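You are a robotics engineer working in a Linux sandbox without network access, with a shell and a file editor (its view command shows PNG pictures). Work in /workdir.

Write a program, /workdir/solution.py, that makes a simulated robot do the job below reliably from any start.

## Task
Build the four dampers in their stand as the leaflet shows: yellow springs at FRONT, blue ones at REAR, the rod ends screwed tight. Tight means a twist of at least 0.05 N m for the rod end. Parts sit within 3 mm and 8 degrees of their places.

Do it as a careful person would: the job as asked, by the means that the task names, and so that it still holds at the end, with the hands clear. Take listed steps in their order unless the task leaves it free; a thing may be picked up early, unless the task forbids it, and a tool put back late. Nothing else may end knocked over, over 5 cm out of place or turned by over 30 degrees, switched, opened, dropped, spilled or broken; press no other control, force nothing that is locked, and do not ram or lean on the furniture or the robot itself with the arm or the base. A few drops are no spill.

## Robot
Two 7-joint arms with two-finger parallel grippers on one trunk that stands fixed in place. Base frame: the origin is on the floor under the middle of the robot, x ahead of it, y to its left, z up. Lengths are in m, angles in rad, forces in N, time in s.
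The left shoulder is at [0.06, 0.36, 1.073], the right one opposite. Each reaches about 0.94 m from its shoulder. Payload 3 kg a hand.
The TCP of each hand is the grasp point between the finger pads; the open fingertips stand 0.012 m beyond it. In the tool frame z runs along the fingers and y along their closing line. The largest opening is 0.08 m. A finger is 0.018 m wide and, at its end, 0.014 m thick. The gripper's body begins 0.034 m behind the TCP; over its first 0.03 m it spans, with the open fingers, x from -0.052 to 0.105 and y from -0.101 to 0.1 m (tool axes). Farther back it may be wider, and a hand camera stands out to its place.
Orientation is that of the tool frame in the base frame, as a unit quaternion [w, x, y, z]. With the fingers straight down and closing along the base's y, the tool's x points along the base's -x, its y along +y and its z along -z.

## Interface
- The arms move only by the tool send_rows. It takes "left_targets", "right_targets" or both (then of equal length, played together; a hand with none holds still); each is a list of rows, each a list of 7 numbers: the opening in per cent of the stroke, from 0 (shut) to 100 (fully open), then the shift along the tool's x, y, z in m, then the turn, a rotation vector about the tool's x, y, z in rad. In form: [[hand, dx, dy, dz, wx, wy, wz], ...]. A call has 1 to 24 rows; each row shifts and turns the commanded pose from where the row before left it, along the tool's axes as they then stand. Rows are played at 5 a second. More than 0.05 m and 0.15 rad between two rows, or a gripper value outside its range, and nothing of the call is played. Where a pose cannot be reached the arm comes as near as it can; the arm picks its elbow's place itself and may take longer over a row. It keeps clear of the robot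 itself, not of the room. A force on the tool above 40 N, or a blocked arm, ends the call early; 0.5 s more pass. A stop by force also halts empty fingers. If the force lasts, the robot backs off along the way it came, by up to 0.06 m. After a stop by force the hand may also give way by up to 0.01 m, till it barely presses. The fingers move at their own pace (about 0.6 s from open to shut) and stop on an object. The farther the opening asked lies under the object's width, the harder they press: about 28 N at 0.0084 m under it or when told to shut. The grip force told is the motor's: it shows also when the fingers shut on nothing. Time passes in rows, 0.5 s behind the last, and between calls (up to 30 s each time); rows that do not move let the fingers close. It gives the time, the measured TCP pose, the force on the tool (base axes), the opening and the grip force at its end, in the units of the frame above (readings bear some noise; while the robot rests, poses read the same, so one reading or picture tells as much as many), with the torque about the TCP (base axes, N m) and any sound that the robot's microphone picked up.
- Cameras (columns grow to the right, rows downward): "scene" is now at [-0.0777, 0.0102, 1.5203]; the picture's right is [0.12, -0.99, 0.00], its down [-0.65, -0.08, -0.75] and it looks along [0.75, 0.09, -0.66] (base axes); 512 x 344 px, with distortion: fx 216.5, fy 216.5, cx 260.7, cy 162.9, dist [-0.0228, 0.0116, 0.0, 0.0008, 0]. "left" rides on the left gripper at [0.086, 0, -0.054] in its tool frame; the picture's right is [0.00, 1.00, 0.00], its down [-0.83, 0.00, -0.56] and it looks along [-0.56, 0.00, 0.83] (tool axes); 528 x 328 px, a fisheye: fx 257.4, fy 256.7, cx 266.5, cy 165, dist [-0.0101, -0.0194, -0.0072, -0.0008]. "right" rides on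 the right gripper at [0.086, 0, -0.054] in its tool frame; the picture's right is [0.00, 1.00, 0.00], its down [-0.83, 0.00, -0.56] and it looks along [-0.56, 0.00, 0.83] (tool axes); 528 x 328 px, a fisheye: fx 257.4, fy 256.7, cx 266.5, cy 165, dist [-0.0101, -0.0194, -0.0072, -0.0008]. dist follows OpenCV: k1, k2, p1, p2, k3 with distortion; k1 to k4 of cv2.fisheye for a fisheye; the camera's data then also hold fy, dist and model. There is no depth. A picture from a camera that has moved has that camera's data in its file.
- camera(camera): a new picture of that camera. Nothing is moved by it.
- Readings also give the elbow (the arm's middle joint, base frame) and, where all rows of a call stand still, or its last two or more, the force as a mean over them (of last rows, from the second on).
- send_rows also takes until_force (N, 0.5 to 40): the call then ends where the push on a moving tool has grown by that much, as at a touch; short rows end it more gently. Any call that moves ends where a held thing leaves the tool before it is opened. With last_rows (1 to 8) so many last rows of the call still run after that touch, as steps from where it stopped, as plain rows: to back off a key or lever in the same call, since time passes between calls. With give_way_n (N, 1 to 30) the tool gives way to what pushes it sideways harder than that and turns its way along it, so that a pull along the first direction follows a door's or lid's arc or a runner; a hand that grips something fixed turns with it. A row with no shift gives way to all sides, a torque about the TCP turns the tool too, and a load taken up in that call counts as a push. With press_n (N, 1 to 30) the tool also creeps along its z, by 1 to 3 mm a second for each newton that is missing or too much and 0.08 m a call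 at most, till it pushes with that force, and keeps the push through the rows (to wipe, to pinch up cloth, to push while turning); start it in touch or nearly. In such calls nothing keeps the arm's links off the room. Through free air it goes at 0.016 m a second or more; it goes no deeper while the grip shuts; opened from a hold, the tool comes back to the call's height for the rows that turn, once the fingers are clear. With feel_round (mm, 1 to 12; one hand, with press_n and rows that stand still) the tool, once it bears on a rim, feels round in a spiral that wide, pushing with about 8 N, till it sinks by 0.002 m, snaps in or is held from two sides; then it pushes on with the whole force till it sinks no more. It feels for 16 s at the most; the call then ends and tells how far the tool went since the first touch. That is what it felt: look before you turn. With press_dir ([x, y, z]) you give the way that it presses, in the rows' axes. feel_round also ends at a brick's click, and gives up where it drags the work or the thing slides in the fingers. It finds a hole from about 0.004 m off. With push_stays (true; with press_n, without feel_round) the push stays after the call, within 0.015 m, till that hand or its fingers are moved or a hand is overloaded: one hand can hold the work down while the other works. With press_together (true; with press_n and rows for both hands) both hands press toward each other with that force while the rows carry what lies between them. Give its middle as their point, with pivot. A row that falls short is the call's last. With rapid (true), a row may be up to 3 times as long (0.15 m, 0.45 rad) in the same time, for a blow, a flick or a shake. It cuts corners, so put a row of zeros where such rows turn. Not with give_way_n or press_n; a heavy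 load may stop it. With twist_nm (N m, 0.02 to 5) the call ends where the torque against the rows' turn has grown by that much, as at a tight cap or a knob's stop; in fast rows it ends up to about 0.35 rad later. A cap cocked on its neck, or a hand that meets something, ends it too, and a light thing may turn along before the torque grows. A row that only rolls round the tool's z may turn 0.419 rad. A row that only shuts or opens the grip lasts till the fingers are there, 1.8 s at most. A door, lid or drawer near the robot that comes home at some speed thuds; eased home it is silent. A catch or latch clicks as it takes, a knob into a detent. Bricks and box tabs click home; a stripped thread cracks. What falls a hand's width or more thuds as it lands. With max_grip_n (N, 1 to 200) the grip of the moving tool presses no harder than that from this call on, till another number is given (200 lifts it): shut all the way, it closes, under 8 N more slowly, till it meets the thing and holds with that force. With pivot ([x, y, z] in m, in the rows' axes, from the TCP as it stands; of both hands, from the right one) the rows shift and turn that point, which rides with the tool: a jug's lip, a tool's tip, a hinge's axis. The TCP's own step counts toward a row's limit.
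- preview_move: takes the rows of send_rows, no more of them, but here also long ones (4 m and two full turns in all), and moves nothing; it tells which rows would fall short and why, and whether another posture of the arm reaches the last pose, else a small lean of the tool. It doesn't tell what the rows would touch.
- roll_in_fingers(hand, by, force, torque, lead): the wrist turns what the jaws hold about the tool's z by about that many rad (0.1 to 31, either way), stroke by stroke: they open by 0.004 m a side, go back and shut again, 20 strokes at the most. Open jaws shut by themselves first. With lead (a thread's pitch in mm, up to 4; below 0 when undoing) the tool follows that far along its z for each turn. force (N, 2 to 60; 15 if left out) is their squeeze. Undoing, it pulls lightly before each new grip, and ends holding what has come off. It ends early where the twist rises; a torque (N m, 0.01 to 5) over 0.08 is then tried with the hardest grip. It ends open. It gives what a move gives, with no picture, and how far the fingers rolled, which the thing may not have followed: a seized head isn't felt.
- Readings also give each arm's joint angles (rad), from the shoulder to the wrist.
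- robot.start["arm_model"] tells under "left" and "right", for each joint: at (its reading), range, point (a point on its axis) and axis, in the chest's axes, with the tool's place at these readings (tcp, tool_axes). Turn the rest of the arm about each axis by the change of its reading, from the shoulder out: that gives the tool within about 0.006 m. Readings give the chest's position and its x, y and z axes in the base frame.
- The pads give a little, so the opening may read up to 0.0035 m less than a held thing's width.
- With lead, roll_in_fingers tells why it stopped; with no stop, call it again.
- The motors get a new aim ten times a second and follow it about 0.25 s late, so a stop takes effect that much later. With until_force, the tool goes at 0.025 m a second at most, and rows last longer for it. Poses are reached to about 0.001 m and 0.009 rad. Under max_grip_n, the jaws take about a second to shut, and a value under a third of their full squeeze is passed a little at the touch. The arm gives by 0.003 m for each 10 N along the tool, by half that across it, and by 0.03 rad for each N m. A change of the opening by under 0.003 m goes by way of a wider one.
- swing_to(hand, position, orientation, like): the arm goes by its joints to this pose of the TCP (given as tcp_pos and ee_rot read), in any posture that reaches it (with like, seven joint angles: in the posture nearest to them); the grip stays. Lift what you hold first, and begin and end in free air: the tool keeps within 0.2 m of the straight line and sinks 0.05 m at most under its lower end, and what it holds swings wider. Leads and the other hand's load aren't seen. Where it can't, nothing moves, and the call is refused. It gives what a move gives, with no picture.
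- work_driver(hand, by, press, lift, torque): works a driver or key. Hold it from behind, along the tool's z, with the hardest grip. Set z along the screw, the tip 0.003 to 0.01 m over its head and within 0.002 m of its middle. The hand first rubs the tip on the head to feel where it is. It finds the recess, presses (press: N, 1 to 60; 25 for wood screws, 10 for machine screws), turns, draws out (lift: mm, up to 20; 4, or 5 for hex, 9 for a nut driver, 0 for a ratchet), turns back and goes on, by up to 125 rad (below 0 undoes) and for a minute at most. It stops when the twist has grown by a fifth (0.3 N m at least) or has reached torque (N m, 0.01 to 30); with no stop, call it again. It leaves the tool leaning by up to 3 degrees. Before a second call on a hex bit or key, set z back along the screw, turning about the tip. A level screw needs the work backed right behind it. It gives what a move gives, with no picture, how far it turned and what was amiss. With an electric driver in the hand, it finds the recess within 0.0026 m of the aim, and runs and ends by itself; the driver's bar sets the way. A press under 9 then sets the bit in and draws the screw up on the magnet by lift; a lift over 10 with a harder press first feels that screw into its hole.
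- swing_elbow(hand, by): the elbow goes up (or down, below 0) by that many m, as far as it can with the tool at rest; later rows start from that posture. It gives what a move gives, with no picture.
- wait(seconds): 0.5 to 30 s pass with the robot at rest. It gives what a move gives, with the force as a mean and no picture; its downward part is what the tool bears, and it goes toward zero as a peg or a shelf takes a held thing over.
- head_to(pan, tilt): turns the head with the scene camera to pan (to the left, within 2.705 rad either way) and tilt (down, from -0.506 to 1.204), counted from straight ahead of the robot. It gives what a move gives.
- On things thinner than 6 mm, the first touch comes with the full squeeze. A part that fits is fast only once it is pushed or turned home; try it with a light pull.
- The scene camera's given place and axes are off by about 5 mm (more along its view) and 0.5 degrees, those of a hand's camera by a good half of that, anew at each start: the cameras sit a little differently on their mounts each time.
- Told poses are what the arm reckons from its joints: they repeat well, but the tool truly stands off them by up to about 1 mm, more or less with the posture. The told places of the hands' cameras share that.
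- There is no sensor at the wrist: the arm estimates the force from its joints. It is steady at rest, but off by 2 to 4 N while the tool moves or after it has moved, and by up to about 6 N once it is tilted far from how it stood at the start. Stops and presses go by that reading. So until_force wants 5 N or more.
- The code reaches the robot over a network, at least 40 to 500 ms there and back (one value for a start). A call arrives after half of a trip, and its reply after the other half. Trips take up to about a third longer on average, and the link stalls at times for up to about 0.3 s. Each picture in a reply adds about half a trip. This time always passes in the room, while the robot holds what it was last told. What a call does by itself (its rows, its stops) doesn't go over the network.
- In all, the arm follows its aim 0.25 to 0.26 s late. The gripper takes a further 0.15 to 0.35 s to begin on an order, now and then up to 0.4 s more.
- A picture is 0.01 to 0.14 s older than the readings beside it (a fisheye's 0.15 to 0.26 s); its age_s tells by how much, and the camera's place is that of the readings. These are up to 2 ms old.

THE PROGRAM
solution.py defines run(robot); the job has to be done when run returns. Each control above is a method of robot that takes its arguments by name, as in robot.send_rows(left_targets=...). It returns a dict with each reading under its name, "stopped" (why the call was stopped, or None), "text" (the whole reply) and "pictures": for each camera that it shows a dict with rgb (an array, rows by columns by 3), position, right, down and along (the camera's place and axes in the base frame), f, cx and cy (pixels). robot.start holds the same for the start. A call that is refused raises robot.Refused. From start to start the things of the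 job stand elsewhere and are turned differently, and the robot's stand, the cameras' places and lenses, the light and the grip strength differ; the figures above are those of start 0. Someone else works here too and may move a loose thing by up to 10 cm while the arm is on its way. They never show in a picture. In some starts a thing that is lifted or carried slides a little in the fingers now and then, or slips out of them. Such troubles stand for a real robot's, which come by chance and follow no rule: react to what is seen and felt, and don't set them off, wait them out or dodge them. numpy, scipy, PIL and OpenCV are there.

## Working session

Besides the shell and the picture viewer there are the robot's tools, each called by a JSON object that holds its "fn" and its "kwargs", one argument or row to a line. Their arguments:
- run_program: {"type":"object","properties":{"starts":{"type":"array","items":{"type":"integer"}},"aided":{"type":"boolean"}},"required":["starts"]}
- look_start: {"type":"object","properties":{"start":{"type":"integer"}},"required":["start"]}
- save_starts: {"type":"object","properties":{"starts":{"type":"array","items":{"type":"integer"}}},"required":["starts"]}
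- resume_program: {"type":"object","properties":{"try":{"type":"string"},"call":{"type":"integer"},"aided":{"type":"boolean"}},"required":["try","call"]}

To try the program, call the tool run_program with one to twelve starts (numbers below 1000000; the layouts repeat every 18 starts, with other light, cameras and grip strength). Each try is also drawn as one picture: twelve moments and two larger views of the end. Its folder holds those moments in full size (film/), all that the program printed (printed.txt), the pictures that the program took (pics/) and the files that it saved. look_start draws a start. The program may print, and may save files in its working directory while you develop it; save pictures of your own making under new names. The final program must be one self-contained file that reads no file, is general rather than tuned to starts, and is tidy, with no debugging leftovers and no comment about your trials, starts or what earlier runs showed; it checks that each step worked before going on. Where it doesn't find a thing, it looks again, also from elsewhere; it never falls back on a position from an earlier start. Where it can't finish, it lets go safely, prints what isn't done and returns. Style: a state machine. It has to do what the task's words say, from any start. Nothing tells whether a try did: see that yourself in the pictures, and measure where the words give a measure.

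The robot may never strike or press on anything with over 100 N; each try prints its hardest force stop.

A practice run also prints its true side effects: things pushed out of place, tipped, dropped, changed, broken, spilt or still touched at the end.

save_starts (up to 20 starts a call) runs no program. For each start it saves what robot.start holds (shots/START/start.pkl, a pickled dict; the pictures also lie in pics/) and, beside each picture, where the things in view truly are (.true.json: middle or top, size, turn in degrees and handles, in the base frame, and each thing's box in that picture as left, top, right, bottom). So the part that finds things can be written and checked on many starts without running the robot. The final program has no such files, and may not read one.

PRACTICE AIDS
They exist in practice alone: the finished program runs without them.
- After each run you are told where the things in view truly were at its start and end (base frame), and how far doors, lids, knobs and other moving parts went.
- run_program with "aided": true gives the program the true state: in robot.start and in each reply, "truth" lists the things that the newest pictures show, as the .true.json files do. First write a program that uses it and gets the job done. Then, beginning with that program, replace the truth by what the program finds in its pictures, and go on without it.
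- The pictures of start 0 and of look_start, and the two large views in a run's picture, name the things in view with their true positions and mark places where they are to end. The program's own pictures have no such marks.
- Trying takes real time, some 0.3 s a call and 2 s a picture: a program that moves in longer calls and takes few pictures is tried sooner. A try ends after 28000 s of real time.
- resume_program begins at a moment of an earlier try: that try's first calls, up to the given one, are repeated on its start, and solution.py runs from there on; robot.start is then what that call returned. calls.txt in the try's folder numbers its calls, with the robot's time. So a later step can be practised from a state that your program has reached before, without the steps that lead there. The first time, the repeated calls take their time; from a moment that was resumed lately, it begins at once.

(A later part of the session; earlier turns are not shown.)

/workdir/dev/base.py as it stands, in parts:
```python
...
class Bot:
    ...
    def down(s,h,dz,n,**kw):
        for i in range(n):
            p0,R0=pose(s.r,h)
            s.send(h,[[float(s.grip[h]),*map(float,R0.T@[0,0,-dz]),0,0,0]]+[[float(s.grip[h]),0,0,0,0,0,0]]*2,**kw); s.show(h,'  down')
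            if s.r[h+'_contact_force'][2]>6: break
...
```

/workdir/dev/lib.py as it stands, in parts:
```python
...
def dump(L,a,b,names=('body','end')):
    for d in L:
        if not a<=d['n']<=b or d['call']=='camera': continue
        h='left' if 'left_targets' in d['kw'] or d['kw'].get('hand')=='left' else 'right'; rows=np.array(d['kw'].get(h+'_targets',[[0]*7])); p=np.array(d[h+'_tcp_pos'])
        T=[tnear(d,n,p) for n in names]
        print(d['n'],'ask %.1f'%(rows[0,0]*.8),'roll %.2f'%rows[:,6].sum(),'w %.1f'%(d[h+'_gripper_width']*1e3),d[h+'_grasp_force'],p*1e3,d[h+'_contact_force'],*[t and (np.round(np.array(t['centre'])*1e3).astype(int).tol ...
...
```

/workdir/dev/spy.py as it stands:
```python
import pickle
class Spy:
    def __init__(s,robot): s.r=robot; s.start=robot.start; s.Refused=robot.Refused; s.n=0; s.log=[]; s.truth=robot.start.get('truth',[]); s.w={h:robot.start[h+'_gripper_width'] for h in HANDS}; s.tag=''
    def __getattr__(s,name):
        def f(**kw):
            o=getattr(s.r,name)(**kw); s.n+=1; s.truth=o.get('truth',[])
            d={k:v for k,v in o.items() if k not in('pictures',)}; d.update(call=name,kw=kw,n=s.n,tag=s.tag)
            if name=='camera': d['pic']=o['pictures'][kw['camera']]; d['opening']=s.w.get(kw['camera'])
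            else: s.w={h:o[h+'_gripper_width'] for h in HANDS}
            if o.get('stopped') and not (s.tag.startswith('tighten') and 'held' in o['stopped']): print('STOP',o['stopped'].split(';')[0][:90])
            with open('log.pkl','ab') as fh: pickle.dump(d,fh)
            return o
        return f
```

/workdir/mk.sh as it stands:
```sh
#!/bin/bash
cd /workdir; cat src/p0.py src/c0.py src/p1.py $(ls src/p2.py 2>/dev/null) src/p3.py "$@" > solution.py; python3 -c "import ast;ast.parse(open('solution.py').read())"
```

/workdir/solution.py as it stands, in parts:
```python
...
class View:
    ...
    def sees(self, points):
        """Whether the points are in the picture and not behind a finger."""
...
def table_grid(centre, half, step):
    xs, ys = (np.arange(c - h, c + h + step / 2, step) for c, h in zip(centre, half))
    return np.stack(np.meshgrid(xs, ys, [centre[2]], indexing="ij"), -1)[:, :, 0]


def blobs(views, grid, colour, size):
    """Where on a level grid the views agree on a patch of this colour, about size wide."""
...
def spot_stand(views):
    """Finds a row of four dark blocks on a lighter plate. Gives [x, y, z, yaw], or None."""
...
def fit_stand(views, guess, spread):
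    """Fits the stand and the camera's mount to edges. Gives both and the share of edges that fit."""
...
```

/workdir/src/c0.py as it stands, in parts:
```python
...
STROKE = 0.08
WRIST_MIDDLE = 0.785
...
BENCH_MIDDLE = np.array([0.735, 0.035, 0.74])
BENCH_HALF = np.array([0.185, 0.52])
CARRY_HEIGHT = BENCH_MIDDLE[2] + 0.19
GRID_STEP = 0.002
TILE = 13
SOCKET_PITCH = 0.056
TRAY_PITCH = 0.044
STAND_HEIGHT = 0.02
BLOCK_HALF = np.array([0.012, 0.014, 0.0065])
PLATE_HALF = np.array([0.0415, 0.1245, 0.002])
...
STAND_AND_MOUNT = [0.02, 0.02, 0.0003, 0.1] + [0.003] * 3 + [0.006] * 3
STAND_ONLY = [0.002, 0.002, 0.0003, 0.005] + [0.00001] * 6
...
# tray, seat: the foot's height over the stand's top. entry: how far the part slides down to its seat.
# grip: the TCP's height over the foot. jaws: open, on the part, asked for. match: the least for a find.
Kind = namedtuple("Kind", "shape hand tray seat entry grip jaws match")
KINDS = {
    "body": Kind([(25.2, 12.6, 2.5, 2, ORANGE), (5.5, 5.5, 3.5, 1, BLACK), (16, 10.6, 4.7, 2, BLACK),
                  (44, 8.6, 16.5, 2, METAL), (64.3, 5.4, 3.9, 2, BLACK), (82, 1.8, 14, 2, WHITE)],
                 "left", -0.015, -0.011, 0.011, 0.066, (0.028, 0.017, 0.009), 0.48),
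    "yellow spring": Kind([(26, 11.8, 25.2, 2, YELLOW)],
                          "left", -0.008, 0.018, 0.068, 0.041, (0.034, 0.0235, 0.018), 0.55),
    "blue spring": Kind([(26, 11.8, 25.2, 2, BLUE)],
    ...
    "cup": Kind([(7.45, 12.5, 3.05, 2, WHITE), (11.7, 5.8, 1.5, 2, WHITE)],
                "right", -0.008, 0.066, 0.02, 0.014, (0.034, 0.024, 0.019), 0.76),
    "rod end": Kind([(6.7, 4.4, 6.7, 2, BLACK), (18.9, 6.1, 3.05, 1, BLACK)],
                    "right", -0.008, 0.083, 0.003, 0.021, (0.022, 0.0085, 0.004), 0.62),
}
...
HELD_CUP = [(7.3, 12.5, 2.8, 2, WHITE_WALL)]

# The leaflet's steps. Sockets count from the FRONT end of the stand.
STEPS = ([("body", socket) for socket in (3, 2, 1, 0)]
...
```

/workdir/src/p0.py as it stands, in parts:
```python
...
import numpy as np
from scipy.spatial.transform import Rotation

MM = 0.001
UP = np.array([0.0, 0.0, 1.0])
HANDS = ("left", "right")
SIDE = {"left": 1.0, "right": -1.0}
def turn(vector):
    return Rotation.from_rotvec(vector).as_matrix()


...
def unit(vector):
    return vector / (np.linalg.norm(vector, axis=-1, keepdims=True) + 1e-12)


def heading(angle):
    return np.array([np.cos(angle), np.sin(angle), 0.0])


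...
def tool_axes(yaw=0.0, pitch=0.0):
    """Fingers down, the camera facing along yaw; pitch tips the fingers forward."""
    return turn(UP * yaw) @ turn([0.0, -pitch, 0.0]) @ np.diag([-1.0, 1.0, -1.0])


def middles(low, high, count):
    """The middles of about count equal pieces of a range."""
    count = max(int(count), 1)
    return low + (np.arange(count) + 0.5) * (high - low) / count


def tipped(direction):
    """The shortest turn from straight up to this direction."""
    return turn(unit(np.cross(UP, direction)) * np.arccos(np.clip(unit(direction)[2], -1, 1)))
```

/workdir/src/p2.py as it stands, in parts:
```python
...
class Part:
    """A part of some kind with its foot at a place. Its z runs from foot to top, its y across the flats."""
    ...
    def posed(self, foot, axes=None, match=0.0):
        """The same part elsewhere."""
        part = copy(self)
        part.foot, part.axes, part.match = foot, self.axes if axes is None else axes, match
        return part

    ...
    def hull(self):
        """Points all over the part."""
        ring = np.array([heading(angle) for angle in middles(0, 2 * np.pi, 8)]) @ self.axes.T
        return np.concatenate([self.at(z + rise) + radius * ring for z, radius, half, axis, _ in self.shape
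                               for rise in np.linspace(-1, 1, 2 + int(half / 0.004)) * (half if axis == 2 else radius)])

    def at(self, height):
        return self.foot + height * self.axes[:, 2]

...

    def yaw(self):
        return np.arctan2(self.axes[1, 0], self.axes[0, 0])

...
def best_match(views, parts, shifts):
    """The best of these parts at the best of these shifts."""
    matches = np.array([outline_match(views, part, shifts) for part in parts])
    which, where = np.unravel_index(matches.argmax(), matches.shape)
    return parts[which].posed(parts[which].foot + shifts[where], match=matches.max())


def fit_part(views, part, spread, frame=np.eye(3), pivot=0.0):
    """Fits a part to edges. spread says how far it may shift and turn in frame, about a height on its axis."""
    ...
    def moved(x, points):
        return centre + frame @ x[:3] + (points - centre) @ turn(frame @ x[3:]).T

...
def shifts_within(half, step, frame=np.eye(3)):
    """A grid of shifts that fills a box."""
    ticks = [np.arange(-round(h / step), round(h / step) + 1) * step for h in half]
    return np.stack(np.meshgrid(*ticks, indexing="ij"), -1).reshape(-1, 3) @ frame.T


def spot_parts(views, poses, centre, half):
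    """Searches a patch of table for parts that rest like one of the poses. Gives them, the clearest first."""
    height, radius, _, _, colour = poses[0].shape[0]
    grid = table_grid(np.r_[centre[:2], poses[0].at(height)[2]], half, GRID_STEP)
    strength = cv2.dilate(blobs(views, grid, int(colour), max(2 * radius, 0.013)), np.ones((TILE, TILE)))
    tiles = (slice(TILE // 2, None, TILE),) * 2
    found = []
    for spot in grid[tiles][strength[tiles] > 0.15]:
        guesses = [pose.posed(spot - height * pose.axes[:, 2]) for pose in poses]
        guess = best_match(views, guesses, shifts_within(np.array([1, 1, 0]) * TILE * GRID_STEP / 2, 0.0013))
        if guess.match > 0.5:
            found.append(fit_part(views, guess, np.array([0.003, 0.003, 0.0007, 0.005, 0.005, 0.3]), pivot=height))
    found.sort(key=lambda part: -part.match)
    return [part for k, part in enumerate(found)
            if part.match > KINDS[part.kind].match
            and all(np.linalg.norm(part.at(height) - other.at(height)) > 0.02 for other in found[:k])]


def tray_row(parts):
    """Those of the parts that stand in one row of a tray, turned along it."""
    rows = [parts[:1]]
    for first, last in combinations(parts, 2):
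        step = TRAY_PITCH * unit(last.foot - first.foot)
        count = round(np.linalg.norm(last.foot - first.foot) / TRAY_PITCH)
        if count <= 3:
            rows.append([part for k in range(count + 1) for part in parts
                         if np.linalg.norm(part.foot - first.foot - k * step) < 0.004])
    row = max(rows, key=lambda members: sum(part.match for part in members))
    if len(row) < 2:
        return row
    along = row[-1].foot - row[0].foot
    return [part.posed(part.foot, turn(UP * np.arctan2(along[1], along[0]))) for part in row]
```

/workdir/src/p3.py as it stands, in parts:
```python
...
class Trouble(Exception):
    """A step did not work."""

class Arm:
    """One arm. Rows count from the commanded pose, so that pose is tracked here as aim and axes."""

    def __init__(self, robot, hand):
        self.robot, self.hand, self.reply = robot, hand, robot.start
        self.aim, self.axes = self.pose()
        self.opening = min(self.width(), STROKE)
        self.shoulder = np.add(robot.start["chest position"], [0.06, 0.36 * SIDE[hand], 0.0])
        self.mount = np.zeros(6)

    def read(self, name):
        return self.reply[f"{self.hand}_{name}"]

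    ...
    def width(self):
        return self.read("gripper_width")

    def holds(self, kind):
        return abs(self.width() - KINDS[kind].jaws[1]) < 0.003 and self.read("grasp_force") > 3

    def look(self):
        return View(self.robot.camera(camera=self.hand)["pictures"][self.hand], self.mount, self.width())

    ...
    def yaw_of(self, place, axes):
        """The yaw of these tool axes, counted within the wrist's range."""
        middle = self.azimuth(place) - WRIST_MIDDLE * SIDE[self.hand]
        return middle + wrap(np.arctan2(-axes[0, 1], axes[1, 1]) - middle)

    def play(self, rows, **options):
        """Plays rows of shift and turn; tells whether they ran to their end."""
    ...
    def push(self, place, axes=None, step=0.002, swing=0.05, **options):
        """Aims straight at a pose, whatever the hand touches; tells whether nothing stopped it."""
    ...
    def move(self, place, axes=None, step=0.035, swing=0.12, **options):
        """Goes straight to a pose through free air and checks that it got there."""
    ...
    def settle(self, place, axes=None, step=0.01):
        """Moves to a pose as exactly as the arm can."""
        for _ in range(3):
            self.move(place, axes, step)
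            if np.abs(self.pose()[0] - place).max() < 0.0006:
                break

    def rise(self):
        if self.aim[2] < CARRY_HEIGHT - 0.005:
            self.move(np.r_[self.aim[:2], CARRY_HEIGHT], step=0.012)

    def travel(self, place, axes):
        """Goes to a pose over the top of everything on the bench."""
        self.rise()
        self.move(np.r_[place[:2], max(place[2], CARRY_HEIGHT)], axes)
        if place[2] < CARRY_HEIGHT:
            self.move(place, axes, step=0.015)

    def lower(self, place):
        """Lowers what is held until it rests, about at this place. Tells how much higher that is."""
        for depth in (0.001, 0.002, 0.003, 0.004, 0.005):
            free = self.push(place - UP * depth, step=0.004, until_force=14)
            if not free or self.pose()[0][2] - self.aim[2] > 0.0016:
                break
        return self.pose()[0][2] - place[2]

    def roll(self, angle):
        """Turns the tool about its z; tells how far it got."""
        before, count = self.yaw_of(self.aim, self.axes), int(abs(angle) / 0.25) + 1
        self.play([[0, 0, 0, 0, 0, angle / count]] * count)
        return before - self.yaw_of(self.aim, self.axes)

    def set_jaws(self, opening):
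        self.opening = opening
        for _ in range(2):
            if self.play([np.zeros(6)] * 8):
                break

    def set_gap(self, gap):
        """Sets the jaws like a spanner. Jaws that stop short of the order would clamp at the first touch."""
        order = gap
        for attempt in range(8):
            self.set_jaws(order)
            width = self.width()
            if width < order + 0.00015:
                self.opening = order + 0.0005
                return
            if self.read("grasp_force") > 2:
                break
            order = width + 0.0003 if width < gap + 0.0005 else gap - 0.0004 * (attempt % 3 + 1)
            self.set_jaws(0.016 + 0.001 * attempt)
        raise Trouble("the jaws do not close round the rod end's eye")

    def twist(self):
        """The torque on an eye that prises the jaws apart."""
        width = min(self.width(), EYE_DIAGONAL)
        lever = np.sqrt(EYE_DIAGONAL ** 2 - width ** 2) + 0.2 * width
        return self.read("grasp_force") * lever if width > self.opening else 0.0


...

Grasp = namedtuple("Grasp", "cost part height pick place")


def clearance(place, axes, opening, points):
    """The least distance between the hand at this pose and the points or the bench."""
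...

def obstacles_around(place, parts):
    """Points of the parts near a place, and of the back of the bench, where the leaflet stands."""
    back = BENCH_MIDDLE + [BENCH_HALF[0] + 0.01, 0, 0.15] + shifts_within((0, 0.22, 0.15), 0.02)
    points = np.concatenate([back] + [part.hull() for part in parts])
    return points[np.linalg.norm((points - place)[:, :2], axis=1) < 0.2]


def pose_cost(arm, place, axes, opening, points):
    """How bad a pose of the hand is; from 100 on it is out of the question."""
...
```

View /workdir/tmp/a.png

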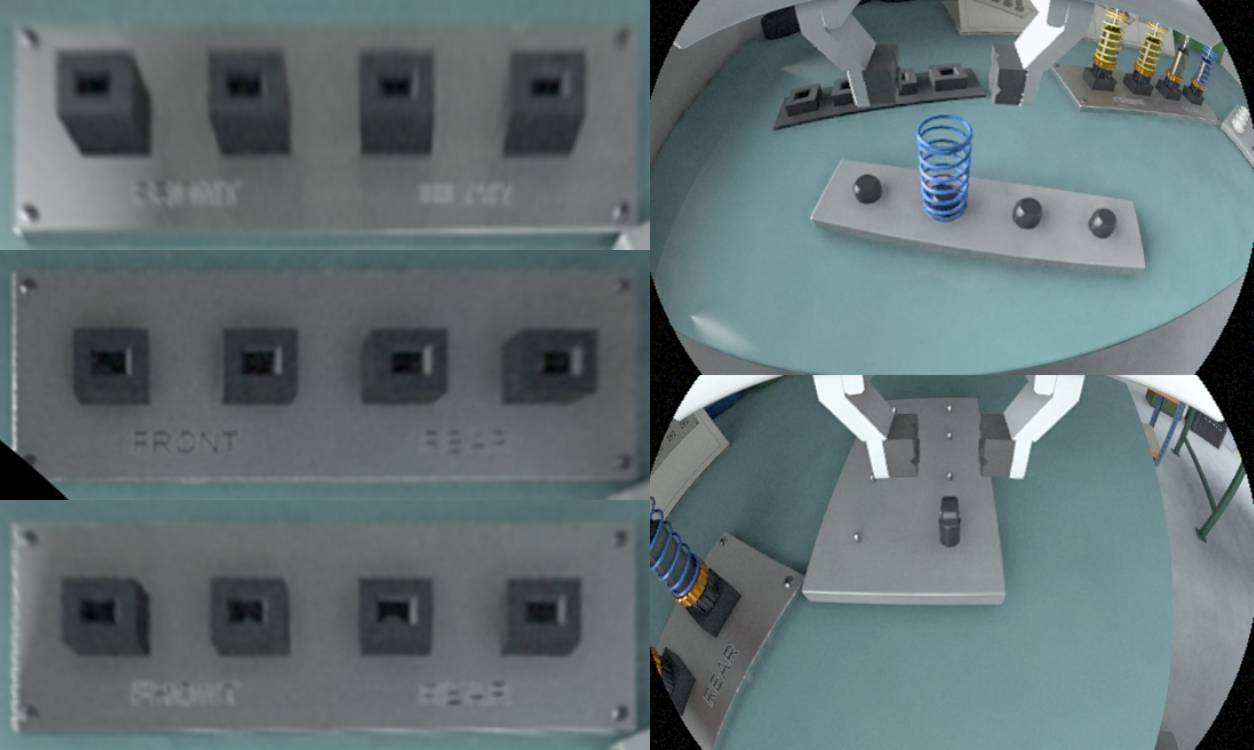

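```bash
cd /workdir && rm -rf src_old && cp -r src src_old && python3 - <<'E'
import re
s=open('src/p3.py').read()
a=s.index("    def holds(self, kind):"); b=s.index("    def look(self)")
s=s[:a]+'''    def holds(self, kind):
        return self.opening + 0.001 < self.width() < KINDS[kind].jaws[1] + 0.0045 and self.read("grasp_force") > 3

'''+s[b:]
a=s.index("    def rise(self):"); b=s.index("    def lower(self")
s=s[:a]+'''    def rise(self):
        if self.aim[2] < carry_height(self.axes) - 0.005:
            self.move(np.r_[self.aim[:2], carry_height(self.axes)], step=0.012)

    def travel(self, place, axes):
        """Goes to a pose over the top of everything on the bench."""
        self.rise()
        self.move(np.r_[place[:2], max(place[2], carry_height(axes))], axes)
        if place[2] < carry_height(axes):
            self.move(place, axes, step=0.015)

'''+s[b:]
a=s.index("    def set_gap(self"); b=s.index("    def twist(self")
s=s[:a]+'''    def set_gap(self, gap):
        """Sets the jaws like a spanner. Jaws that stop short of their order would clamp at the first touch."""
        for attempt in range(8):
            self.set_jaws(gap + 0.006 + 0.001 * attempt)
            self.set_jaws(gap + 0.0003 * (attempt % 3))
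            if gap - 0.0006 < self.width() < self.opening:
                break

'''+s[b:]
s=s.replace('''class Arm:
''','''def carry_height(axes):
    """How high a hand has to travel; tipped forward, its camera hangs lower."""
    return CARRY_HEIGHT + max(-0.1 * axes[2, 0] - 0.05, 0)


class Arm:
''')
s=s.replace('''Grasp = namedtuple("Grasp", "cost part height pick place")
''','''class Grasp(namedtuple("Grasp", "cost part goal place axes")):
    """Takes a part to a goal. place and axes are the hand's pose in the part's own frame."""

    def hand_at(self, part):
        return part.foot + part.axes @ self.place, part.axes @ self.axes
''')
s=s[:s.index("def obstacles_around")]+'''def pose_cost(arm, place, axes, opening, obstacles):
    """How bad a pose of the hand is."""
    slack = min(arm.slack(place, axes), arm.slack(np.r_[place[:2], CARRY_HEIGHT], axes))
    yaw, azimuth = arm.yaw_of(place, axes), arm.azimuth(place)
    tilt, sideways = np.arccos(np.clip(-axes[2, 2], -1, 1)), abs(axes[:, 2] @ heading(azimuth + np.pi / 2))
    if slack < 0.012 or tilt > 1.25 or abs(yaw - azimuth + WRIST_MIDDLE * SIDE[arm.hand]) > 2.65 - sideways:
        return np.inf
    gap = clearance(place, axes, opening, obstacles[np.abs(obstacles - place).max(1) < 0.25])
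    return (max(0.005 - gap, 0) * 1000 + max(0.001 - gap, 0) * 20000 + max(0.025 - slack, 0) * 100
            + 0.3 * abs(yaw) + tilt + tilt ** 2 + 8 * sideways ** 2)


def hand_poses(part):
    """The poses in which a hand can hold a part."""
    height = KINDS[part.kind].grip
    if not part.lies():
        for pitch in np.arange(0, 0.51, 0.1):
            for spin in np.linspace(0, 2 * np.pi, 2 if part.kind == "rod end" else 36, endpoint=False):
                yield part.at(height - 0.012 + fingertip_depth(pitch)), part.axes @ tool_axes(spin, pitch)
        return
    place, floor = part.at(height - 0.006), part.hull()[:, 2].min()
    for yaw in np.arctan2(part.axes[1, 2], part.axes[0, 2]) + np.array([0, np.pi]):
        for pitch in np.arange(-0.9 if part.length > 0.03 else -0.5, 0.41, 0.1):
            lowest = max(floor, BENCH_MIDDLE[2]) + 0.0015 + fingertip_depth(pitch)
            for lift in (0, 0.005) if part.length > 0.03 else (0,):
                yield np.r_[place[:2], max(place[2], lowest) + lift], tool_axes(yaw, pitch)


def fingertip_depth(pitch):
    return 0.012 * np.cos(pitch) + 0.009 * abs(np.sin(pitch))


def plan_grasp(arm, part, goals, obstacles):
    """The best way to hold a part so that the hand has room both where it is and at one of the goals."""
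    known = {}

    def cost(place, axes):
        key = tuple(np.round(np.r_[place, axes.ravel()], 3))
        if key not in known:
            known[key] = pose_cost(arm, place, axes, KINDS[part.kind].jaws[0], obstacles)
        return known[key]

    best = Grasp(np.inf, part, None, None, None)
    for place, axes in hand_poses(part):
        offset = (place - part.foot) @ part.axes
        grasp = Grasp(cost(place, axes) + 300 * np.hypot(*offset[:2]), part, None, offset, part.axes.T @ axes)
        for goal in goals if grasp.cost < best.cost else ():
            total = grasp.cost + cost(*grasp.hand_at(goal))
            if total < best.cost:
                best = grasp._replace(cost=total, goal=goal)
    return best


'''
open('src/p3.py','w').write(s)

s=open('src/p2.py').read()
s=s.replace('''    def yaw(self):
''','''    def lies(self):
        return self.lean() > 0.8

    def spins(self, count, sweep=2 * np.pi):
        """The part at count turns about its own axis."""
        return [self.turned(turn(self.axes[:, 2] * sweep * k / count)) for k in range(count)]

    def yaw(self):
''')
a=s.index("def spot_parts"); b=s.index("def tray_row")
s=s[:a]+'''def resting_poses(kind, floor, leans):
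    """The ways in which a part can rest on a level floor with these leans."""
    poses = []
    for lean in leans:
        part = Part(kind, np.zeros(3), turn([lean, 0, 0]))
        if lean:
            part.foot[2] = -part.hull()[:, 2].min()
        sweep, count = (2 * np.pi, 16 + 330 * part.length) if lean else (np.pi, 3 if kind == "rod end" else 1)
        poses += [part.posed(part.foot + UP * floor, turn(UP * yaw) @ part.axes) for yaw in middles(0, sweep, count)]
    return poses


def spot_parts(views, poses, centre, half):
    """Searches a patch of table for parts that rest like one of the poses. Gives them, the clearest first."""
    height, radius, _, _, colour = poses[0].shape[0]
    grid = table_grid(np.r_[centre[:2], poses[0].at(height)[2]], half, GRID_STEP)
    strength = cv2.dilate(blobs(views, grid, int(colour), max(2 * radius, 0.013)), np.ones((TILE, TILE)))
    tiles = (slice(TILE // 2, None, TILE),) * 2
    found = []
    for spot in grid[tiles][strength[tiles] > 0.15]:
        guesses = [pose.posed(pose.foot + (spot - pose.at(height)) * [1, 1, 0]) for pose in poses]
        guess = best_match(views, guesses, shifts_within(np.array([1, 1, 0]) * TILE * GRID_STEP / 2, 0.0013))
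        if guess.match > 0.65 * KINDS[guess.kind].match:
            found.append(fit_part(views, guess, np.array([0.003, 0.003, 0.0007, 0.005, 0.005, 0.3]), pivot=height))
    found.sort(key=lambda part: -part.match)
    return [part for k, part in enumerate(found)
            if all(np.linalg.norm(part.at(height) - other.at(height)) > 0.02 for other in found[:k])]


def measure_stray(views, guess):
    """Measures a part that was spotted outside its tray, from closer views."""
    middle = guess.length / 2
    tips = (-0.3, -0.15, 0, 0.15, 0.3) if guess.lies() else (0,)
    poses = [guess.turned(turn(UP * yaw) @ turn(guess.axes[:, 0] * tip), middle)
             for yaw in np.arange(-0.3, 0.31, 0.1) for tip in tips]
    poses += [pose.turned(turn(UP * np.pi), middle) for pose in poses]
    part = best_match(views, poses, shifts_within((0.008, 0.008, 0.007), 0.001) + UP * 0.003)
    tip = 0.1 if guess.lies() else 0.005
    part = fit_part(views, part, np.array([0.002, 0.002, 0.002, tip, tip, 0.1]), pivot=middle)
    return best_match(views, part.spins(18, np.pi), np.zeros((1, 3)))


def find_on_damper(views, seat, hinge):
    """Looks for a part on a damper that may lean about a hinge, from its seat up to where it goes on."""
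    entry, middle = KINDS[seat.kind].entry, seat.length / 2
    poses = [pose.turned(turn(lean), hinge[2] - seat.foot[2]) for lean in shifts_within((0.35, 0.35, 0), 0.07)
             for pose in seat.spins(3 if seat.kind == "rod end" else 1, np.pi)]
    part = best_match(views, poses, shifts_within((0.0036, 0.0036, entry / 2 + 0.005), 0.0012) + UP * entry / 2)
    return fit_part(views, part, np.array([0.002, 0.002, 0.002, 0.03, 0.03, 0.1]), pivot=middle)


'''+s[b:]
s=s.replace('''    rows = [parts[:1]]
''','''    parts = [part for part in parts if part.match > KINDS[part.kind].match]
    rows = [parts[:1]]
''')
open('src/p2.py','w').write(s)

s=open('src/c0.py').read()
s=s.replace('''match: the least for a find.
Kind = namedtuple("Kind", "shape hand tray seat entry grip jaws match")''','''match: the least for a find.
# fallen: the leans at which it comes to rest after a fall.
Kind = namedtuple("Kind", "shape hand tray seat entry grip jaws match fallen")''')
s=s.replace("0.009), 0.48)","0.009), 0.48, (1.4, 1.72))").replace("0.018), 0.55)","0.018), 0.55, (1.57, 0))").replace("0.019), 0.76)","0.019), 0.76, (0, 1.57))").replace("0.003, 0.021, (0.022, 0.0085, 0.004), 0.62)","0.003, 0.016, (0.022, 0.0088, 0.0), 0.62, (1.6, 0))")
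a=s.index("# The leaflet's steps")
s=s[:a]+'''# The leaflet's stages, each a list of steps. Sockets count from the FRONT end of the stand.
STAGES = [[("body", socket) for socket in (3, 2, 1, 0)],
          [("yellow spring", 1), ("yellow spring", 0), ("blue spring", 3), ("blue spring", 2)],
          [("cup", socket) for socket in range(4)],
          [("rod end", socket) for socket in range(4)],
          [("tightening", socket) for socket in (3, 2, 1, 0)],
          [("inspection", socket) for socket in range(4)]]
STEPS = sum(STAGES, [])
PATIENCE = 10  # setbacks at one step

THREAD_LEAD = 0.0007 / (2 * np.pi)
THREAD_TRAVEL = 0.004
EYE_DIAGONAL = 0.0145
RUNNING_GAP, TIGHTENING_GAP = 0.0112, 0.0087
SNUG, TIGHT = 0.028, 0.075  # N m


'''
open('src/c0.py','w').write(s)
E
cat > src/p4.py <<'E'
# ---------------------------------------------------------------- the job

class Job:
    """The state machine. Each state is a method that gives the next state."""

    def __init__(self, robot):
        self.robot = robot
        self.arms = {hand: Arm(robot, hand) for hand in HANDS}
        self.arm = self.arms["left"]
        self.stand = {}  # the stand's x, y, z and yaw, as each arm sees them
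        self.step = STEPS[0]
        self.done = set()
        self.setbacks = Counter()
        self.stock = []  # the parts seen on the bench
        self.pegs = []  # where parts have stood in trays
        self.grasp = None
        self.after_pick = None  # the state that takes over the picked part
        self.held = None  # the part between the fingers, in the tool frame
        self.eye = None  # the rod end that is being screwed down

    def run(self):
        state = self.find_stand
        while state:
            try:
                state = state()
            except (Trouble, self.robot.Refused) as trouble:
                print(f"{state.__name__}: {trouble}")
                if state == self.finish:
                    break
                self.setbacks[self.step] += 1
                state = self.recover if self.setbacks[self.step] < PATIENCE + 4 else self.finish
        for what, socket in STEPS:
            if (what, socket) not in self.done:
                print(f"Not done: {what} of damper {socket + 1}, counted from FRONT.")
        if len(self.done) == len(STEPS):
            print("All four dampers are built and tight.")

    # ------------------------------------------------------------ what is where

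    def seat(self, kind, socket, view=None):
        """A part where it belongs. A view ties that place to the arm's present posture."""
        stand = self.stand[self.arm.hand]
        if view:
            seen, _, share = fit_stand([view], stand, STAND_ONLY)
            stand = seen if share > 0.45 else stand
        axes = turn(UP * (stand[3] + np.pi / 2))
        return Part(kind, stand[:3] + axes @ [(1.5 - socket) * SOCKET_PITCH, 0, KINDS[kind].seat], axes)

    def built(self, socket):
        """The kinds in a socket, from the bottom up."""
        return [kind for kind in KINDS if (kind, socket) in self.done]

    def obstacles(self, part):
        """Points of all that the hand must miss while it brings this part to the step's socket."""
        stand = self.stand[self.arm.hand]
        plate = shifts_within(PLATE_HALF * [1, 1, 0], 0.0104, turn(UP * stand[3])) - 2 * BLOCK_HALF[2] * UP
        leaflet = BENCH_MIDDLE + [BENCH_HALF[0] + 0.01, 0, 0.15] + shifts_within((0, 0.22, 0.15), 0.02)
        points = [stand[:3] + plate, leaflet]
        points += [other.hull() for other in self.stock if other is not part]
        points += [peg + shifts_within((0.02, 0.02, 0), 0.01) for peg in self.pegs
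                   if part.lies() or np.linalg.norm(peg - part.foot) > 0.15]
        for socket in range(4):
            points.append(self.seat("body", socket).at(-KINDS["body"].seat) + shifts_within((0.013, 0.013, 0), 0.013))
            points += [self.seat(kind, socket).hull() for kind in self.built(socket) if socket != self.step[1]]
        return np.concatenate(points)

    def hand_for(self, place):
        """The arm that reaches a place more easily."""
        return max(HANDS, key=lambda hand: self.arms[hand].slack(place, tool_axes()))

    # ------------------------------------------------------------ looking

    def survey(self):
        """Pictures of this arm's half of the bench, from other places after each setback."""
        side, attempt, views = SIDE[self.arm.hand], self.setbacks[self.step], []
        self.arm.rise()
        self.arm.opening = STROKE
        for ahead, aside, yaw in ((-0.155, 0.36, 0.0), (-0.04, 0.26, -0.3), (-0.12, 0.1, 0.0)):
            place = BENCH_MIDDLE + [ahead, aside * side, 0.24] + 0.04 * min(attempt, 1) * heading(2.4 * attempt)
            self.arm.travel(place, tool_axes(yaw * side + 0.4 * np.sin(2 * attempt), 0.05))
            views.append(self.arm.look())
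        return views

    def spot(self, views, kind, floor, leans):
        middle = BENCH_MIDDLE + [0, 0.45 * BENCH_HALF[1] * SIDE[self.arm.hand], 0]
        return spot_parts(views, resting_poses(kind, floor, leans), middle, BENCH_HALF * [1, 0.55])

    def take_stock(self, hand):
        """Notes the parts in the trays on one side of the bench. Gives the views."""
        self.use(hand)
        views = self.survey()
        self.stock = [part for part in self.stock if KINDS[part.kind].hand != hand]
        for kind in KINDS:
            if KINDS[kind].hand == hand and any(step[0] == kind and step not in self.done for step in STEPS):
                self.stock += tray_row(self.spot(views, kind, self.stand[hand][2] + KINDS[kind].tray, [0]))
        pegs = [np.r_[part.foot[:2], BENCH_MIDDLE[2] + TRAY_HEIGHT] for part in self.stock]
        self.pegs += [peg for peg in pegs if all(np.linalg.norm(peg - other) > 0.01 for other in self.pegs)]
        return views

    def look_round(self, place):
        """Pictures of a place from three sides."""
        arm, views = self.arm, []
        arm.rise()
        arm.opening = STROKE
        for yaw in arm.azimuth(place) + np.array([-0.9, 0, 0.9]) + 0.3 * np.sin(2 * self.setbacks[self.step]):
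            spot, axes = np.r_[place[:2], CARRY_HEIGHT] - 0.015 * heading(yaw), tool_axes(yaw, 0.1)
            arm.travel(spot - heading(arm.azimuth(spot)) * max(0.02 - arm.slack(spot, axes), 0), axes)
            views.append(arm.look())
        return views

    def next_seat(self, kind, socket, view):
        """Where a part goes on the damper as it stands in this view, which has to be about upright."""
        seat, below = self.seat(kind, socket, view), self.built(socket)[:3]
        if not below:
            return seat
        top = Part(below[-1], seat.at(KINDS[below[-1]].seat - KINDS[kind].seat), seat.axes)
        if view.sees(top.hull()).mean() < 0.7:
            return seat
        found = best_match([view], [top], shifts_within((0.002, 0.002, 0), 0.0005))
        if found.match < 0.35:
            raise Trouble("the damper does not stand upright")
        if top.kind != "cup":
            return seat
        found = fit_part([view], found, np.array([0.001, 0.001, 0.0002, 0.01, 0.01, 0.0]))
        return seat.posed(seat.foot + 0.7 * (found.foot - top.foot) * [1, 1, 0])

    def measure_held(self, view):
        """Finds how the part sits in the fingers: it may have slid or tipped."""
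        part, (place, axes) = self.in_hand(), self.arm.pose()
        frame = turn(UP * self.arm.yaw_of(place, axes))
        pivot = (place - part.foot) @ part.axes[:, 2]
        if part.kind == "cup":
            part = Part("cup", part.foot, part.axes, HELD_CUP)
        found = best_match([view], [part], shifts_within((0.0015, 0.001, 0.0005), 0.0005, frame))
        tips = np.arange(-12, 13) * 0.025 if part.length > 0.03 else [0]
        slid = best_match([view], [part.turned(turn(frame[:, 1] * tip), pivot) for tip in tips],
                          shifts_within((0, 0.001, 0.014), 0.0005, frame) - UP * 0.01)
        if slid.match > found.match + 0.1:
            found = fit_part([view], slid, np.array([0.0003, 0.0005, 0.002, 0.01, 0.02, 0.0]), frame, pivot)
        else:
            tip = 0.0008 / max(pivot, 0.01)
            found = fit_part([view], part, np.array([0.0004, 0.0005, 0.0003, 0.01, tip, 0.0]), frame, pivot)
        if found.match > 0.35:
            self.note_held(found)

    # ------------------------------------------------------------ handling

    def park(self, arm):
        place = np.array([0.5, 0.45 * SIDE[arm.hand], 1.0])
        if np.linalg.norm(arm.aim - place) > 0.01:
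            arm.travel(place, tool_axes(0, 0.1))

    def use(self, hand):
        """Gives the bench to one arm."""
        self.park(self.arms[HANDS[hand == "left"]])
        self.arm = self.arms[hand]
        return self.arm

    def in_hand(self):
        place, axes = self.arm.pose()
        return self.held.posed(place + axes @ self.held.foot, axes @ self.held.axes)

    def note_held(self, part):
        place, axes = self.arm.pose()
        self.held = part.posed((part.foot - place) @ axes, axes.T @ part.axes)

    def check_grip(self):
        if not self.arm.holds(self.held.kind):
            raise Trouble(f"the {self.held.kind} slipped out of the fingers")

    def let_go(self):
        """Takes the load off the part, then opens."""
        self.arm.push(self.arm.pose()[0] + UP * 0.0004)
        self.arm.set_jaws(KINDS[self.held.kind].jaws[0])
        self.held = None

    def set_down(self, goal):
        axes = self.grasp.hand_at(goal)[1]
        place = goal.foot - axes @ self.held.foot
        self.arm.travel(place + UP * 0.03, axes)
        self.arm.settle(place + UP * 0.016)
        self.arm.lower(place)
        self.let_go()
        self.arm.rise()

    def lifts_damper(self, socket):
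        """Tries with a light pull whether the rod end has taken the thread."""
        arm, rest = self.arm, self.arm.pose()[0]
        arm.push(rest + UP * 0.005)
        view = arm.look()
        body = self.seat("body", socket, view)
        shape = [np.add(KINDS[kind].shape[0], [(KINDS[kind].seat - KINDS["body"].seat) / MM, 0, 0, 0, 0])
                 for kind in self.built(socket)]
        found = best_match([view], [Part("body", body.foot, body.axes, shape)],
                           shifts_within((0.0005, 0.0015, 0.004), 0.0005) + UP * 0.0025)
        if found.match < 0.3:
            raise Trouble("the damper does not stand upright")
        lifted = found.foot[2] - body.foot[2] > 0.0022
        if lifted:
            arm.lower(rest)
        return lifted

    def plan(self, part, goals):
        return plan_grasp(self.arms[self.hand_for(part.foot)], part, goals, self.obstacles(part))

    def plan_to_seat(self, part):
        """A body's lug has to meet its slot, and a spring goes on either way up."""
        seat = self.seat(*self.step)
        goals = seat.spins(2 if part.kind == "body" else 36)
        if "spring" in part.kind and part.lies():
            goals += seat.turned(turn([np.pi, 0, 0]), seat.length / 2).spins(36)
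        return self.plan(part, goals)

    def plan_to_clear_spot(self, part):
        """Plans to lay a part near the bench's edge, with its top toward the arm."""
        arm, obstacles = self.arms[self.hand_for(part.foot)], self.obstacles(part)
        drop, goals = part.hull()[:, 2].min() - BENCH_MIDDLE[2], []
        for spot in BENCH_MIDDLE + shifts_within((0.015, 0.42, 0), 0.015) - [0.13, 0, 0]:
            swing = arm.azimuth(spot) + np.pi - np.arctan2(part.axes[1, 2], part.axes[0, 2])
            goal = part.turned(turn(UP * swing))
            goal.foot += np.r_[(spot - goal.at(KINDS[part.kind].grip))[:2], -drop]
            if self.hand_for(goal.foot) == arm.hand and cdist(goal.hull(), obstacles).min() > 0.03:
                goals.append(goal)
        return self.plan(part, goals)

    # ------------------------------------------------------------ states: finding things

    def find_stand(self):
        """Measures the stand with one arm, and with it the mount of that arm's camera."""
        arm = self.use("left" if "right" in self.stand else "right")
        guess = spot_stand(self.survey())
        if guess is None:
            raise Trouble("the stand is not seen")
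        side, views = SIDE[arm.hand], []
        for yaw, pitch, back in ((0, 0.4, 0.09), (0.9, 0, 0.02), (0, -0.25, 0.02), (-1.3, 0.2, 0.05), (-2.4, 0, 0.01)):
            arm.move(guess[:3] + [-0.01, 0.02 * side, 0.135] - back * heading(yaw * side), tool_axes(yaw * side, pitch))
            views.append(arm.look())
        stand, mount, share = fit_stand(views, guess, STAND_AND_MOUNT)
        if share < 0.72:
            raise Trouble("the stand is not seen clearly")
        self.stand[arm.hand], arm.mount = stand, mount
        self.setbacks.clear()
        return self.next_step if len(self.stand) == 2 else self.find_stand

    def next_step(self):
        """Takes the stages in their order. Within a stage, a step that keeps failing waits for the others."""
        given_up = [socket for (_, socket), count in self.setbacks.items() if count >= PATIENCE]
        for stage in STAGES:
            steps = [step for step in stage if step not in self.done and step[1] not in given_up]
            if steps:
                self.step = min(steps, key=lambda step: self.setbacks[step] > 3)
                return {"tightening": self.find_eye, "inspection": self.inspect}.get(self.step[0], self.find_part)
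        return self.finish

    def find_part(self):
        kind = self.step[0]
        if not any(part.kind == kind for part in self.stock):
            self.take_stock(KINDS[kind].hand)
        grasps = [self.plan_to_seat(part) for part in self.stock if part.kind == kind]
        if not grasps or self.setbacks[self.step] % 3 == 2:
            return self.find_stray
        self.grasp, self.after_pick = min(grasps, key=lambda grasp: grasp.cost), self.carry_part
        return self.pick_part

    def find_stray(self):
        """Searches the whole bench for a part that has fallen or been moved."""
        kind, own = self.step[0], KINDS[self.step[0]].hand
        for hand in sorted(HANDS, key=lambda hand: hand != own):
            views = self.take_stock(hand)
            guesses = [guess for floor in (0, TRAY_HEIGHT - 0.002)
                       for guess in self.spot(views, kind, BENCH_MIDDLE[2] + floor, KINDS[kind].fallen)]
            for guess in sorted(guesses, key=lambda part: -part.match)[:3]:
                part = measure_stray(self.look_round(guess.at(guess.length / 2)), guess)
                if part.match > KINDS[kind].match:
                    self.stock = [other for other in self.stock if np.linalg.norm(other.foot - part.foot) > 0.015]
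                    self.grasp, self.after_pick = self.plan_to_seat(part), self.carry_part
                    if part.lies():
                        detour = self.plan_to_clear_spot(part)
                        if detour.cost + DETOUR_COST < self.grasp.cost:
                            self.grasp, self.after_pick = detour, self.lay_aside
                    return self.pick_part
        raise Trouble(f"no {kind} is seen")

    # ------------------------------------------------------------ states: putting a part on

    def pick_part(self):
        part = self.grasp.part
        if self.grasp.cost > WORST_COST:
            raise Trouble(f"there is no room to take the {part.kind}")
        arm, kind = self.use(self.hand_for(part.foot)), KINDS[part.kind]
        self.stock = [other for other in self.stock if other is not part]
        place, axes = self.grasp.hand_at(part)
        above = UP * 0.04 if part.lies() else part.at(part.length + 0.03) - place
        arm.rise()
        arm.opening = kind.jaws[0]
        arm.travel(place + above, axes)
        views = [arm.look()]
        part = best_match(views, [part], shifts_within((0.004, 0.004, 0), 0.0005))
        spread = np.array([0.002, 0.002, 0.0002, 0.002, 0.002, 0.05 * part.lies()])
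        part = fit_part(views, part, spread, pivot=part.length / 2)
        if part.match < kind.match - 0.08:
            raise Trouble(f"the {part.kind} is no longer where it was")
        self.grasp = self.grasp._replace(part=part)
        place, axes = self.grasp.hand_at(part)
        arm.move(place + 0.7 * above, axes)
        arm.move(place, step=0.005, until_force=15)
        arm.settle(place)
        arm.set_jaws(kind.jaws[2])
        if not arm.holds(part.kind):
            raise Trouble(f"the fingers did not get the {part.kind}")
        self.note_held(part)
        return self.after_pick

    def carry_part(self):
        arm, axes = self.arm, self.grasp.hand_at(self.grasp.goal)[1]
        if self.grasp.goal.lies():  # a spring that goes on the other way up
            flip = turn(np.pi * self.grasp.part.axes[:, 0])
            self.note_held(self.grasp.part.turned(flip, self.held.length / 2))
        arm.move(arm.aim + UP * 0.03, step=0.008)
        self.check_grip()
        arm.travel(self.seat(*self.step).at(KINDS[self.step[0]].entry + 0.03) - axes @ self.held.foot, axes)
        self.check_grip()
        return self.insert_part

    def insert_part(self):
        """Lowers the part to its seat; where it catches, looks again and tries a little to the side."""
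        arm, (kind, socket) = self.arm, self.step
        entry, axes = KINDS[kind].entry, arm.axes
        nudges = [(0, 0, 0), (0, 0, 0), (1, 0, 0), (-1, 0, 0), (0, 1, 0), (0, -1, 0), (2, 0, 0), (-2, 0, 0)]
        if kind == "body":
            nudges[2:2] = [(0, 0, 1), (0, 0, -1)]
            nudges += [(0, 0, twist) for twist in (2, -2, 3, -3, 4, -4)]
        for ahead, aside, twist in nudges:
            view = arm.look()
            self.measure_held(view)
            if self.in_hand().lean() > 0.06:
                axes = tipped(axes @ self.held.axes[:, 2]).T @ axes
            turned = turn(UP * 0.14 * twist) @ axes
            place = (self.next_seat(kind, socket, view).foot - turned @ self.held.foot
                     + turn(UP * arm.yaw_of(arm.aim, axes)) @ [ahead, aside, 0] * 0.0013)
            arm.settle(place + UP * (entry + 0.005), turned)
            high = arm.lower(place)
            self.check_grip()
            if high < 0.003 and (kind != "rod end" or self.lifts_damper(socket)):
                self.let_go()
                return self.check_part
            arm.move(place + UP * (max(entry, high) + 0.02), step=0.005)
        raise Trouble(f"the {kind} does not go in")

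    def check_part(self):
        arm, (kind, socket) = self.arm, self.step
        arm.move(np.r_[arm.aim[:2], CARRY_HEIGHT - 0.035], step=0.008)
        views = [arm.look()] if arm.axes[2, 2] < -0.85 else self.look_round(arm.aim)
        seat = self.seat(kind, socket, views[-1])
        found = best_match(views, seat.spins(12 if kind == "rod end" else 1, np.pi),
                           shifts_within((0.0015, 0.0015, 0.001), 0.0005))
        if found.match < KINDS[kind].match - 0.1:
            raise Trouble(f"the {kind} is not seen in its place")
        self.done.add(self.step)
        return self.next_step

    # ------------------------------------------------------------ states: screwing a rod end down

    def measure_eye(self):
        """Looks at the step's rod end with the nearer arm. Gives it and how far it is screwed down."""
        place = self.seat("rod end", self.step[1]).foot
        self.use(self.hand_for(place))
        views = self.look_round(place)
        seat = self.seat("rod end", self.step[1], views[1])
        eye = best_match(views, seat.spins(24, np.pi), shifts_within((0.0015, 0.0015, 0.003), 0.0005) - UP * 0.002)
        eye = fit_part(views, eye, np.array([0.0005, 0.0005, 0.001, 0.005, 0.005, 0.1]))
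        if eye.match < 0.5:
            raise Trouble("the rod end is not seen on its rod")
        return eye, seat.foot[2] - eye.foot[2]

    def find_eye(self):
        self.eye, _ = self.measure_eye()
        self.arm.set_gap(RUNNING_GAP)
        return self.run_down

    def run_down(self):
        """Turns the rod end till it is snug, with the jaws as a spanner that is lifted off between half turns."""
        arm, socket = self.arm, self.step[1]
        first = arm.azimuth(self.eye.foot) - WRIST_MIDDLE * SIDE[arm.hand] + 2.5
        yaw, sunk = self.eye.yaw(), self.seat("rod end", socket).foot[2] - self.eye.foot[2]
        for _ in range(24):
            yaw, height = first - (first - yaw) % np.pi, 0.029 - np.clip(sunk, 0, THREAD_TRAVEL)
            arm.move(self.seat("rod end", socket).at(height + 0.014), tool_axes(yaw), swing=0.14)
            place = self.next_seat("rod end", socket, arm.look()).at(height)
            arm.settle(place + UP * 0.011)
            arm.push(place + UP * 0.005)
            if arm.pose()[0][2] - arm.aim[2] > 0.0018:
                raise Trouble("the jaws do not go over the rod end's eye")
            arm.move(place, step=0.003)
            while yaw > first - 3.55 and arm.twist() < SNUG and arm.width() < 0.0128:
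                angle = arm.roll(min(0.3 if arm.twist() > 0.016 else 0.7, yaw - first + 3.6))
                yaw, sunk = yaw - angle, sunk + angle * THREAD_LEAD
            snug = arm.twist() >= SNUG or arm.width() >= 0.0128
            yaw = self.ease_off(0.35)
            if snug:
                return self.tighten
            arm.move(place + UP * 0.014, step=0.004)
        raise Trouble("the rod end does not run down")

    def ease_off(self, play):
        """Turns the jaws back till they bear no load, then to the middle of their play. Gives their yaw."""
        arm = self.arm
        for _ in range(12):
            if arm.read("grasp_force") < 1.5:
                break
            arm.roll(-0.1)
        yaw = arm.yaw_of(arm.aim, arm.axes) + play
        arm.move(arm.aim, tool_axes(yaw))
        return yaw

    def tighten(self):
        """Turns on with narrower jaws till two readings in a row show the full twist."""
        arm, twists = self.arm, [0.0]
        last = arm.azimuth(arm.aim) - WRIST_MIDDLE * SIDE[arm.hand] - 2.55
        arm.set_gap(TIGHTENING_GAP)
        while min(twists[-2:]) < TIGHT and arm.width() < 0.0128 and arm.yaw_of(arm.aim, arm.axes) > last:
            arm.roll(0.08 if twists[-1] > 0.05 else 0.2)
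            twists.append(arm.twist())
        self.ease_off(0.2)
        arm.move(arm.aim + UP * 0.014, step=0.004)
        if min(twists[-2:]) < 0.9 * TIGHT:
            raise Trouble("the rod end is not tight yet")
        self.done.add(self.step)
        return self.next_step

    def inspect(self):
        if self.measure_eye()[1] < THREAD_TRAVEL - 0.0015:
            self.done.discard(("tightening", self.step[1]))
            raise Trouble("the rod end is not all the way down")
        self.done.add(self.step)
        return self.next_step

    # ------------------------------------------------------------ states: after a mishap

    def recover(self):
        """Frees the hand: what it still holds goes back where it came from."""
        arm = self.arm
        if self.held is not None and arm.holds(self.held.kind):
            if self.after_pick == self.straighten:
                self.let_go()
            else:
                self.set_down(self.grasp.part)
        self.held = None
        arm.set_jaws(max(arm.opening, arm.width() + 0.008, 0.02) if arm.opening < 0.03 else arm.opening)
        arm.rise()
        self.stock = [part for part in self.stock if part.kind != self.step[0]]
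        return self.examine if len(self.stand) == 2 else self.find_stand

    def examine(self):
        """Finds out what the step's socket holds, whether that is seated and whether it stands upright."""
        socket = self.step[1]
        self.use(self.hand_for(self.seat("body", socket).foot))
        hinge = self.seat("body", socket).at(0.0055)
        views = self.look_round(hinge)
        kinds = [kind for kind in KINDS if (kind, socket) in STEPS][:len(self.built(socket)) + 1]
        for kind in reversed(kinds):
            seat = self.seat(kind, socket)
            part, middle = find_on_damper(views, seat, hinge), seat.length / 2
            if part.match < KINDS[kind].match:
                self.done -= {(kind, socket), ("tightening", socket)}
                continue
            axis = part.at(middle) - hinge
            lean, high = np.arccos(unit(axis)[2]), np.linalg.norm(axis) - (seat.at(middle) - hinge)[2]
            if self.setbacks[self.step] >= PATIENCE:
                break
            if high > 0.003 + 0.015 * lean and kind == self.step[0] != "rod end":
                self.grasp, self.after_pick = self.plan_to_seat(part), self.carry_part
                return self.pick_part
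            self.done.add((kind, socket))
            if lean > 0.04:
                top = self.seat(self.built(socket)[:3][-1], socket)
                leaning = find_on_damper(views, top, hinge)
                leaning = leaning.turned(tipped(axis) @ top.axes @ leaning.axes.T, top.length / 2)
                self.grasp, self.after_pick = self.plan(leaning, [top]), self.straighten
                return self.pick_part
            break
        return self.next_step

    def straighten(self):
        """Swings a leaning damper upright by its top."""
        place, axes = self.grasp.hand_at(self.grasp.goal)
        self.arm.move(place + UP * 0.003, axes, step=0.002, swing=0.03)
        self.arm.lower(place)
        self.let_go()
        self.setbacks[self.step] += 1
        return self.examine

    def lay_aside(self):
        self.set_down(self.grasp.goal)
        self.setbacks[self.step] += 1
        return self.next_step

    def finish(self):
        if self.held is not None:
            self.recover()
        for arm in self.arms.values():
            self.park(arm)


def run(robot):
    Job(robot).run()
E
sed -i 's/^from scipy.spatial.transform/from scipy.spatial.distance import cdist\nfrom scipy.spatial.transform/' src/p0.py
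sed -i 's/^TRAY_PITCH = 0.044/TRAY_PITCH = 0.044\nTRAY_HEIGHT = 0.012/; s/^PATIENCE = 10.*/&\nWORST_COST, DETOUR_COST = 100, 9  # of a grasp/' src/c0.py
cat > dev/dbg.py <<'E'

_run=run
def _hook(name,after):
    f=getattr(Job,name)
    def g(self,*a,**k):
        if name in STATES: self.robot.tag='%s %s %s'%((name,)+self.step)
        pre=self.held; r=f(self,*a,**k)
        if after: after(self,r,pre,*a)
        return r
    g.__name__=name; setattr(Job,name,g)
def note(*a):
    with open('notes.txt','a') as f: print(*a,file=f)
np.set_printoptions(suppress=True,linewidth=200,precision=1)
STATES=('find_stand','find_part','find_stray','pick_part','carry_part','insert_part','check_part','find_eye','run_down','tighten','inspect','recover','finish','examine','straighten','lay_aside')
for n in STATES: _hook(n,None)
_hook('measure_held',lambda s,r,pre,v:note(s.robot.n,s.robot.tag,'held',s.held.foot*1e3,'d',(s.held.foot-pre.foot)*1e3,'lean %.1f'%np.degrees(s.in_hand().lean())))
_hook('lifts_damper',lambda s,r,pre,k:note(s.robot.n,s.robot.tag,'lifted',r))
_hook('measure_eye',lambda s,r,pre:note(s.robot.n,s.robot.tag,'sunk %.1f'%(r[1]*1e3)))
def _yp(A): return '%d/%d'%(np.degrees(np.arctan2(-A[0,1],A[1,1])),np.degrees(np.arcsin(-A[2,0])))
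_hook('plan',lambda s,r,pre,p,g:note(s.robot.n,s.robot.tag,'plan',p.foot*1e3,'goals',len(g),'cost %.1f'%r.cost,*([] if r.goal is None else [_yp(r.hand_at(p)[1]),_yp(r.hand_at(r.goal)[1]),r.goal.foot*1e3])))
_low=Arm.lower
def _l(self,p): h=_low(self,p); note(self.robot.n,self.robot.tag,'high %.1f'%(h*1e3)); return h
Arm.lower=_l
ROB=[]
import sys
def _wrapf(name):
    f=globals()[name]
    def g(views,p,*a,**k):
        r=f(views,p,*a,**k); R=ROB[0]; who=sys._getframe(1).f_code.co_name
        if who!='spot_parts' or name=='fit_part' and R.tag.startswith('find_stray'): q=p[0] if isinstance(p,list) else p; note(R.n,R.tag,who,name[:3],r.kind,'m %.2f'%r.match,r.foot*1e3,'d',(r.foot-q.foot)*1e3,'yaw %.0f lean %.0f'%(np.degrees(r.yaw()),np.degrees(r.lean())))
        return r
    globals()[name]=g
_wrapf('best_match'); _wrapf('fit_part')
_print=print
def print(*a,**k):
    if 'file' in k: return _print(*a,**k)
    _print(ROB[0].n,ROB[0].tag.split(' ',1)[-1],'::',*a); note(ROB[0].n,'PRINT',*a)
def _state(self):
    with open('states.pkl','ab') as f: pickle.dump(dict(n=self.robot.n,stand=self.stand,done=self.done,step=self.step,pegs=self.pegs,stock=[(p.kind,p.foot,p.axes) for p in self.stock],mount={h:a.mount for h,a in self.arms.items()}),f)
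_hook('next_step',lambda s,r,pre:_state(s))
def run(robot):
    ROB[:]=[Spy(robot)]; _run(ROB[0])
E
sed -i "s/s.tag.startswith('tighten') and/s.tag.startswith(('tighten','run_down')) and/" dev/spy.py
./mk.sh src/p4.py dev/spy.py dev/dbg.py; python3 -m pyflakes solution.py 2>/dev/null | head
```

```text
(no output)
```

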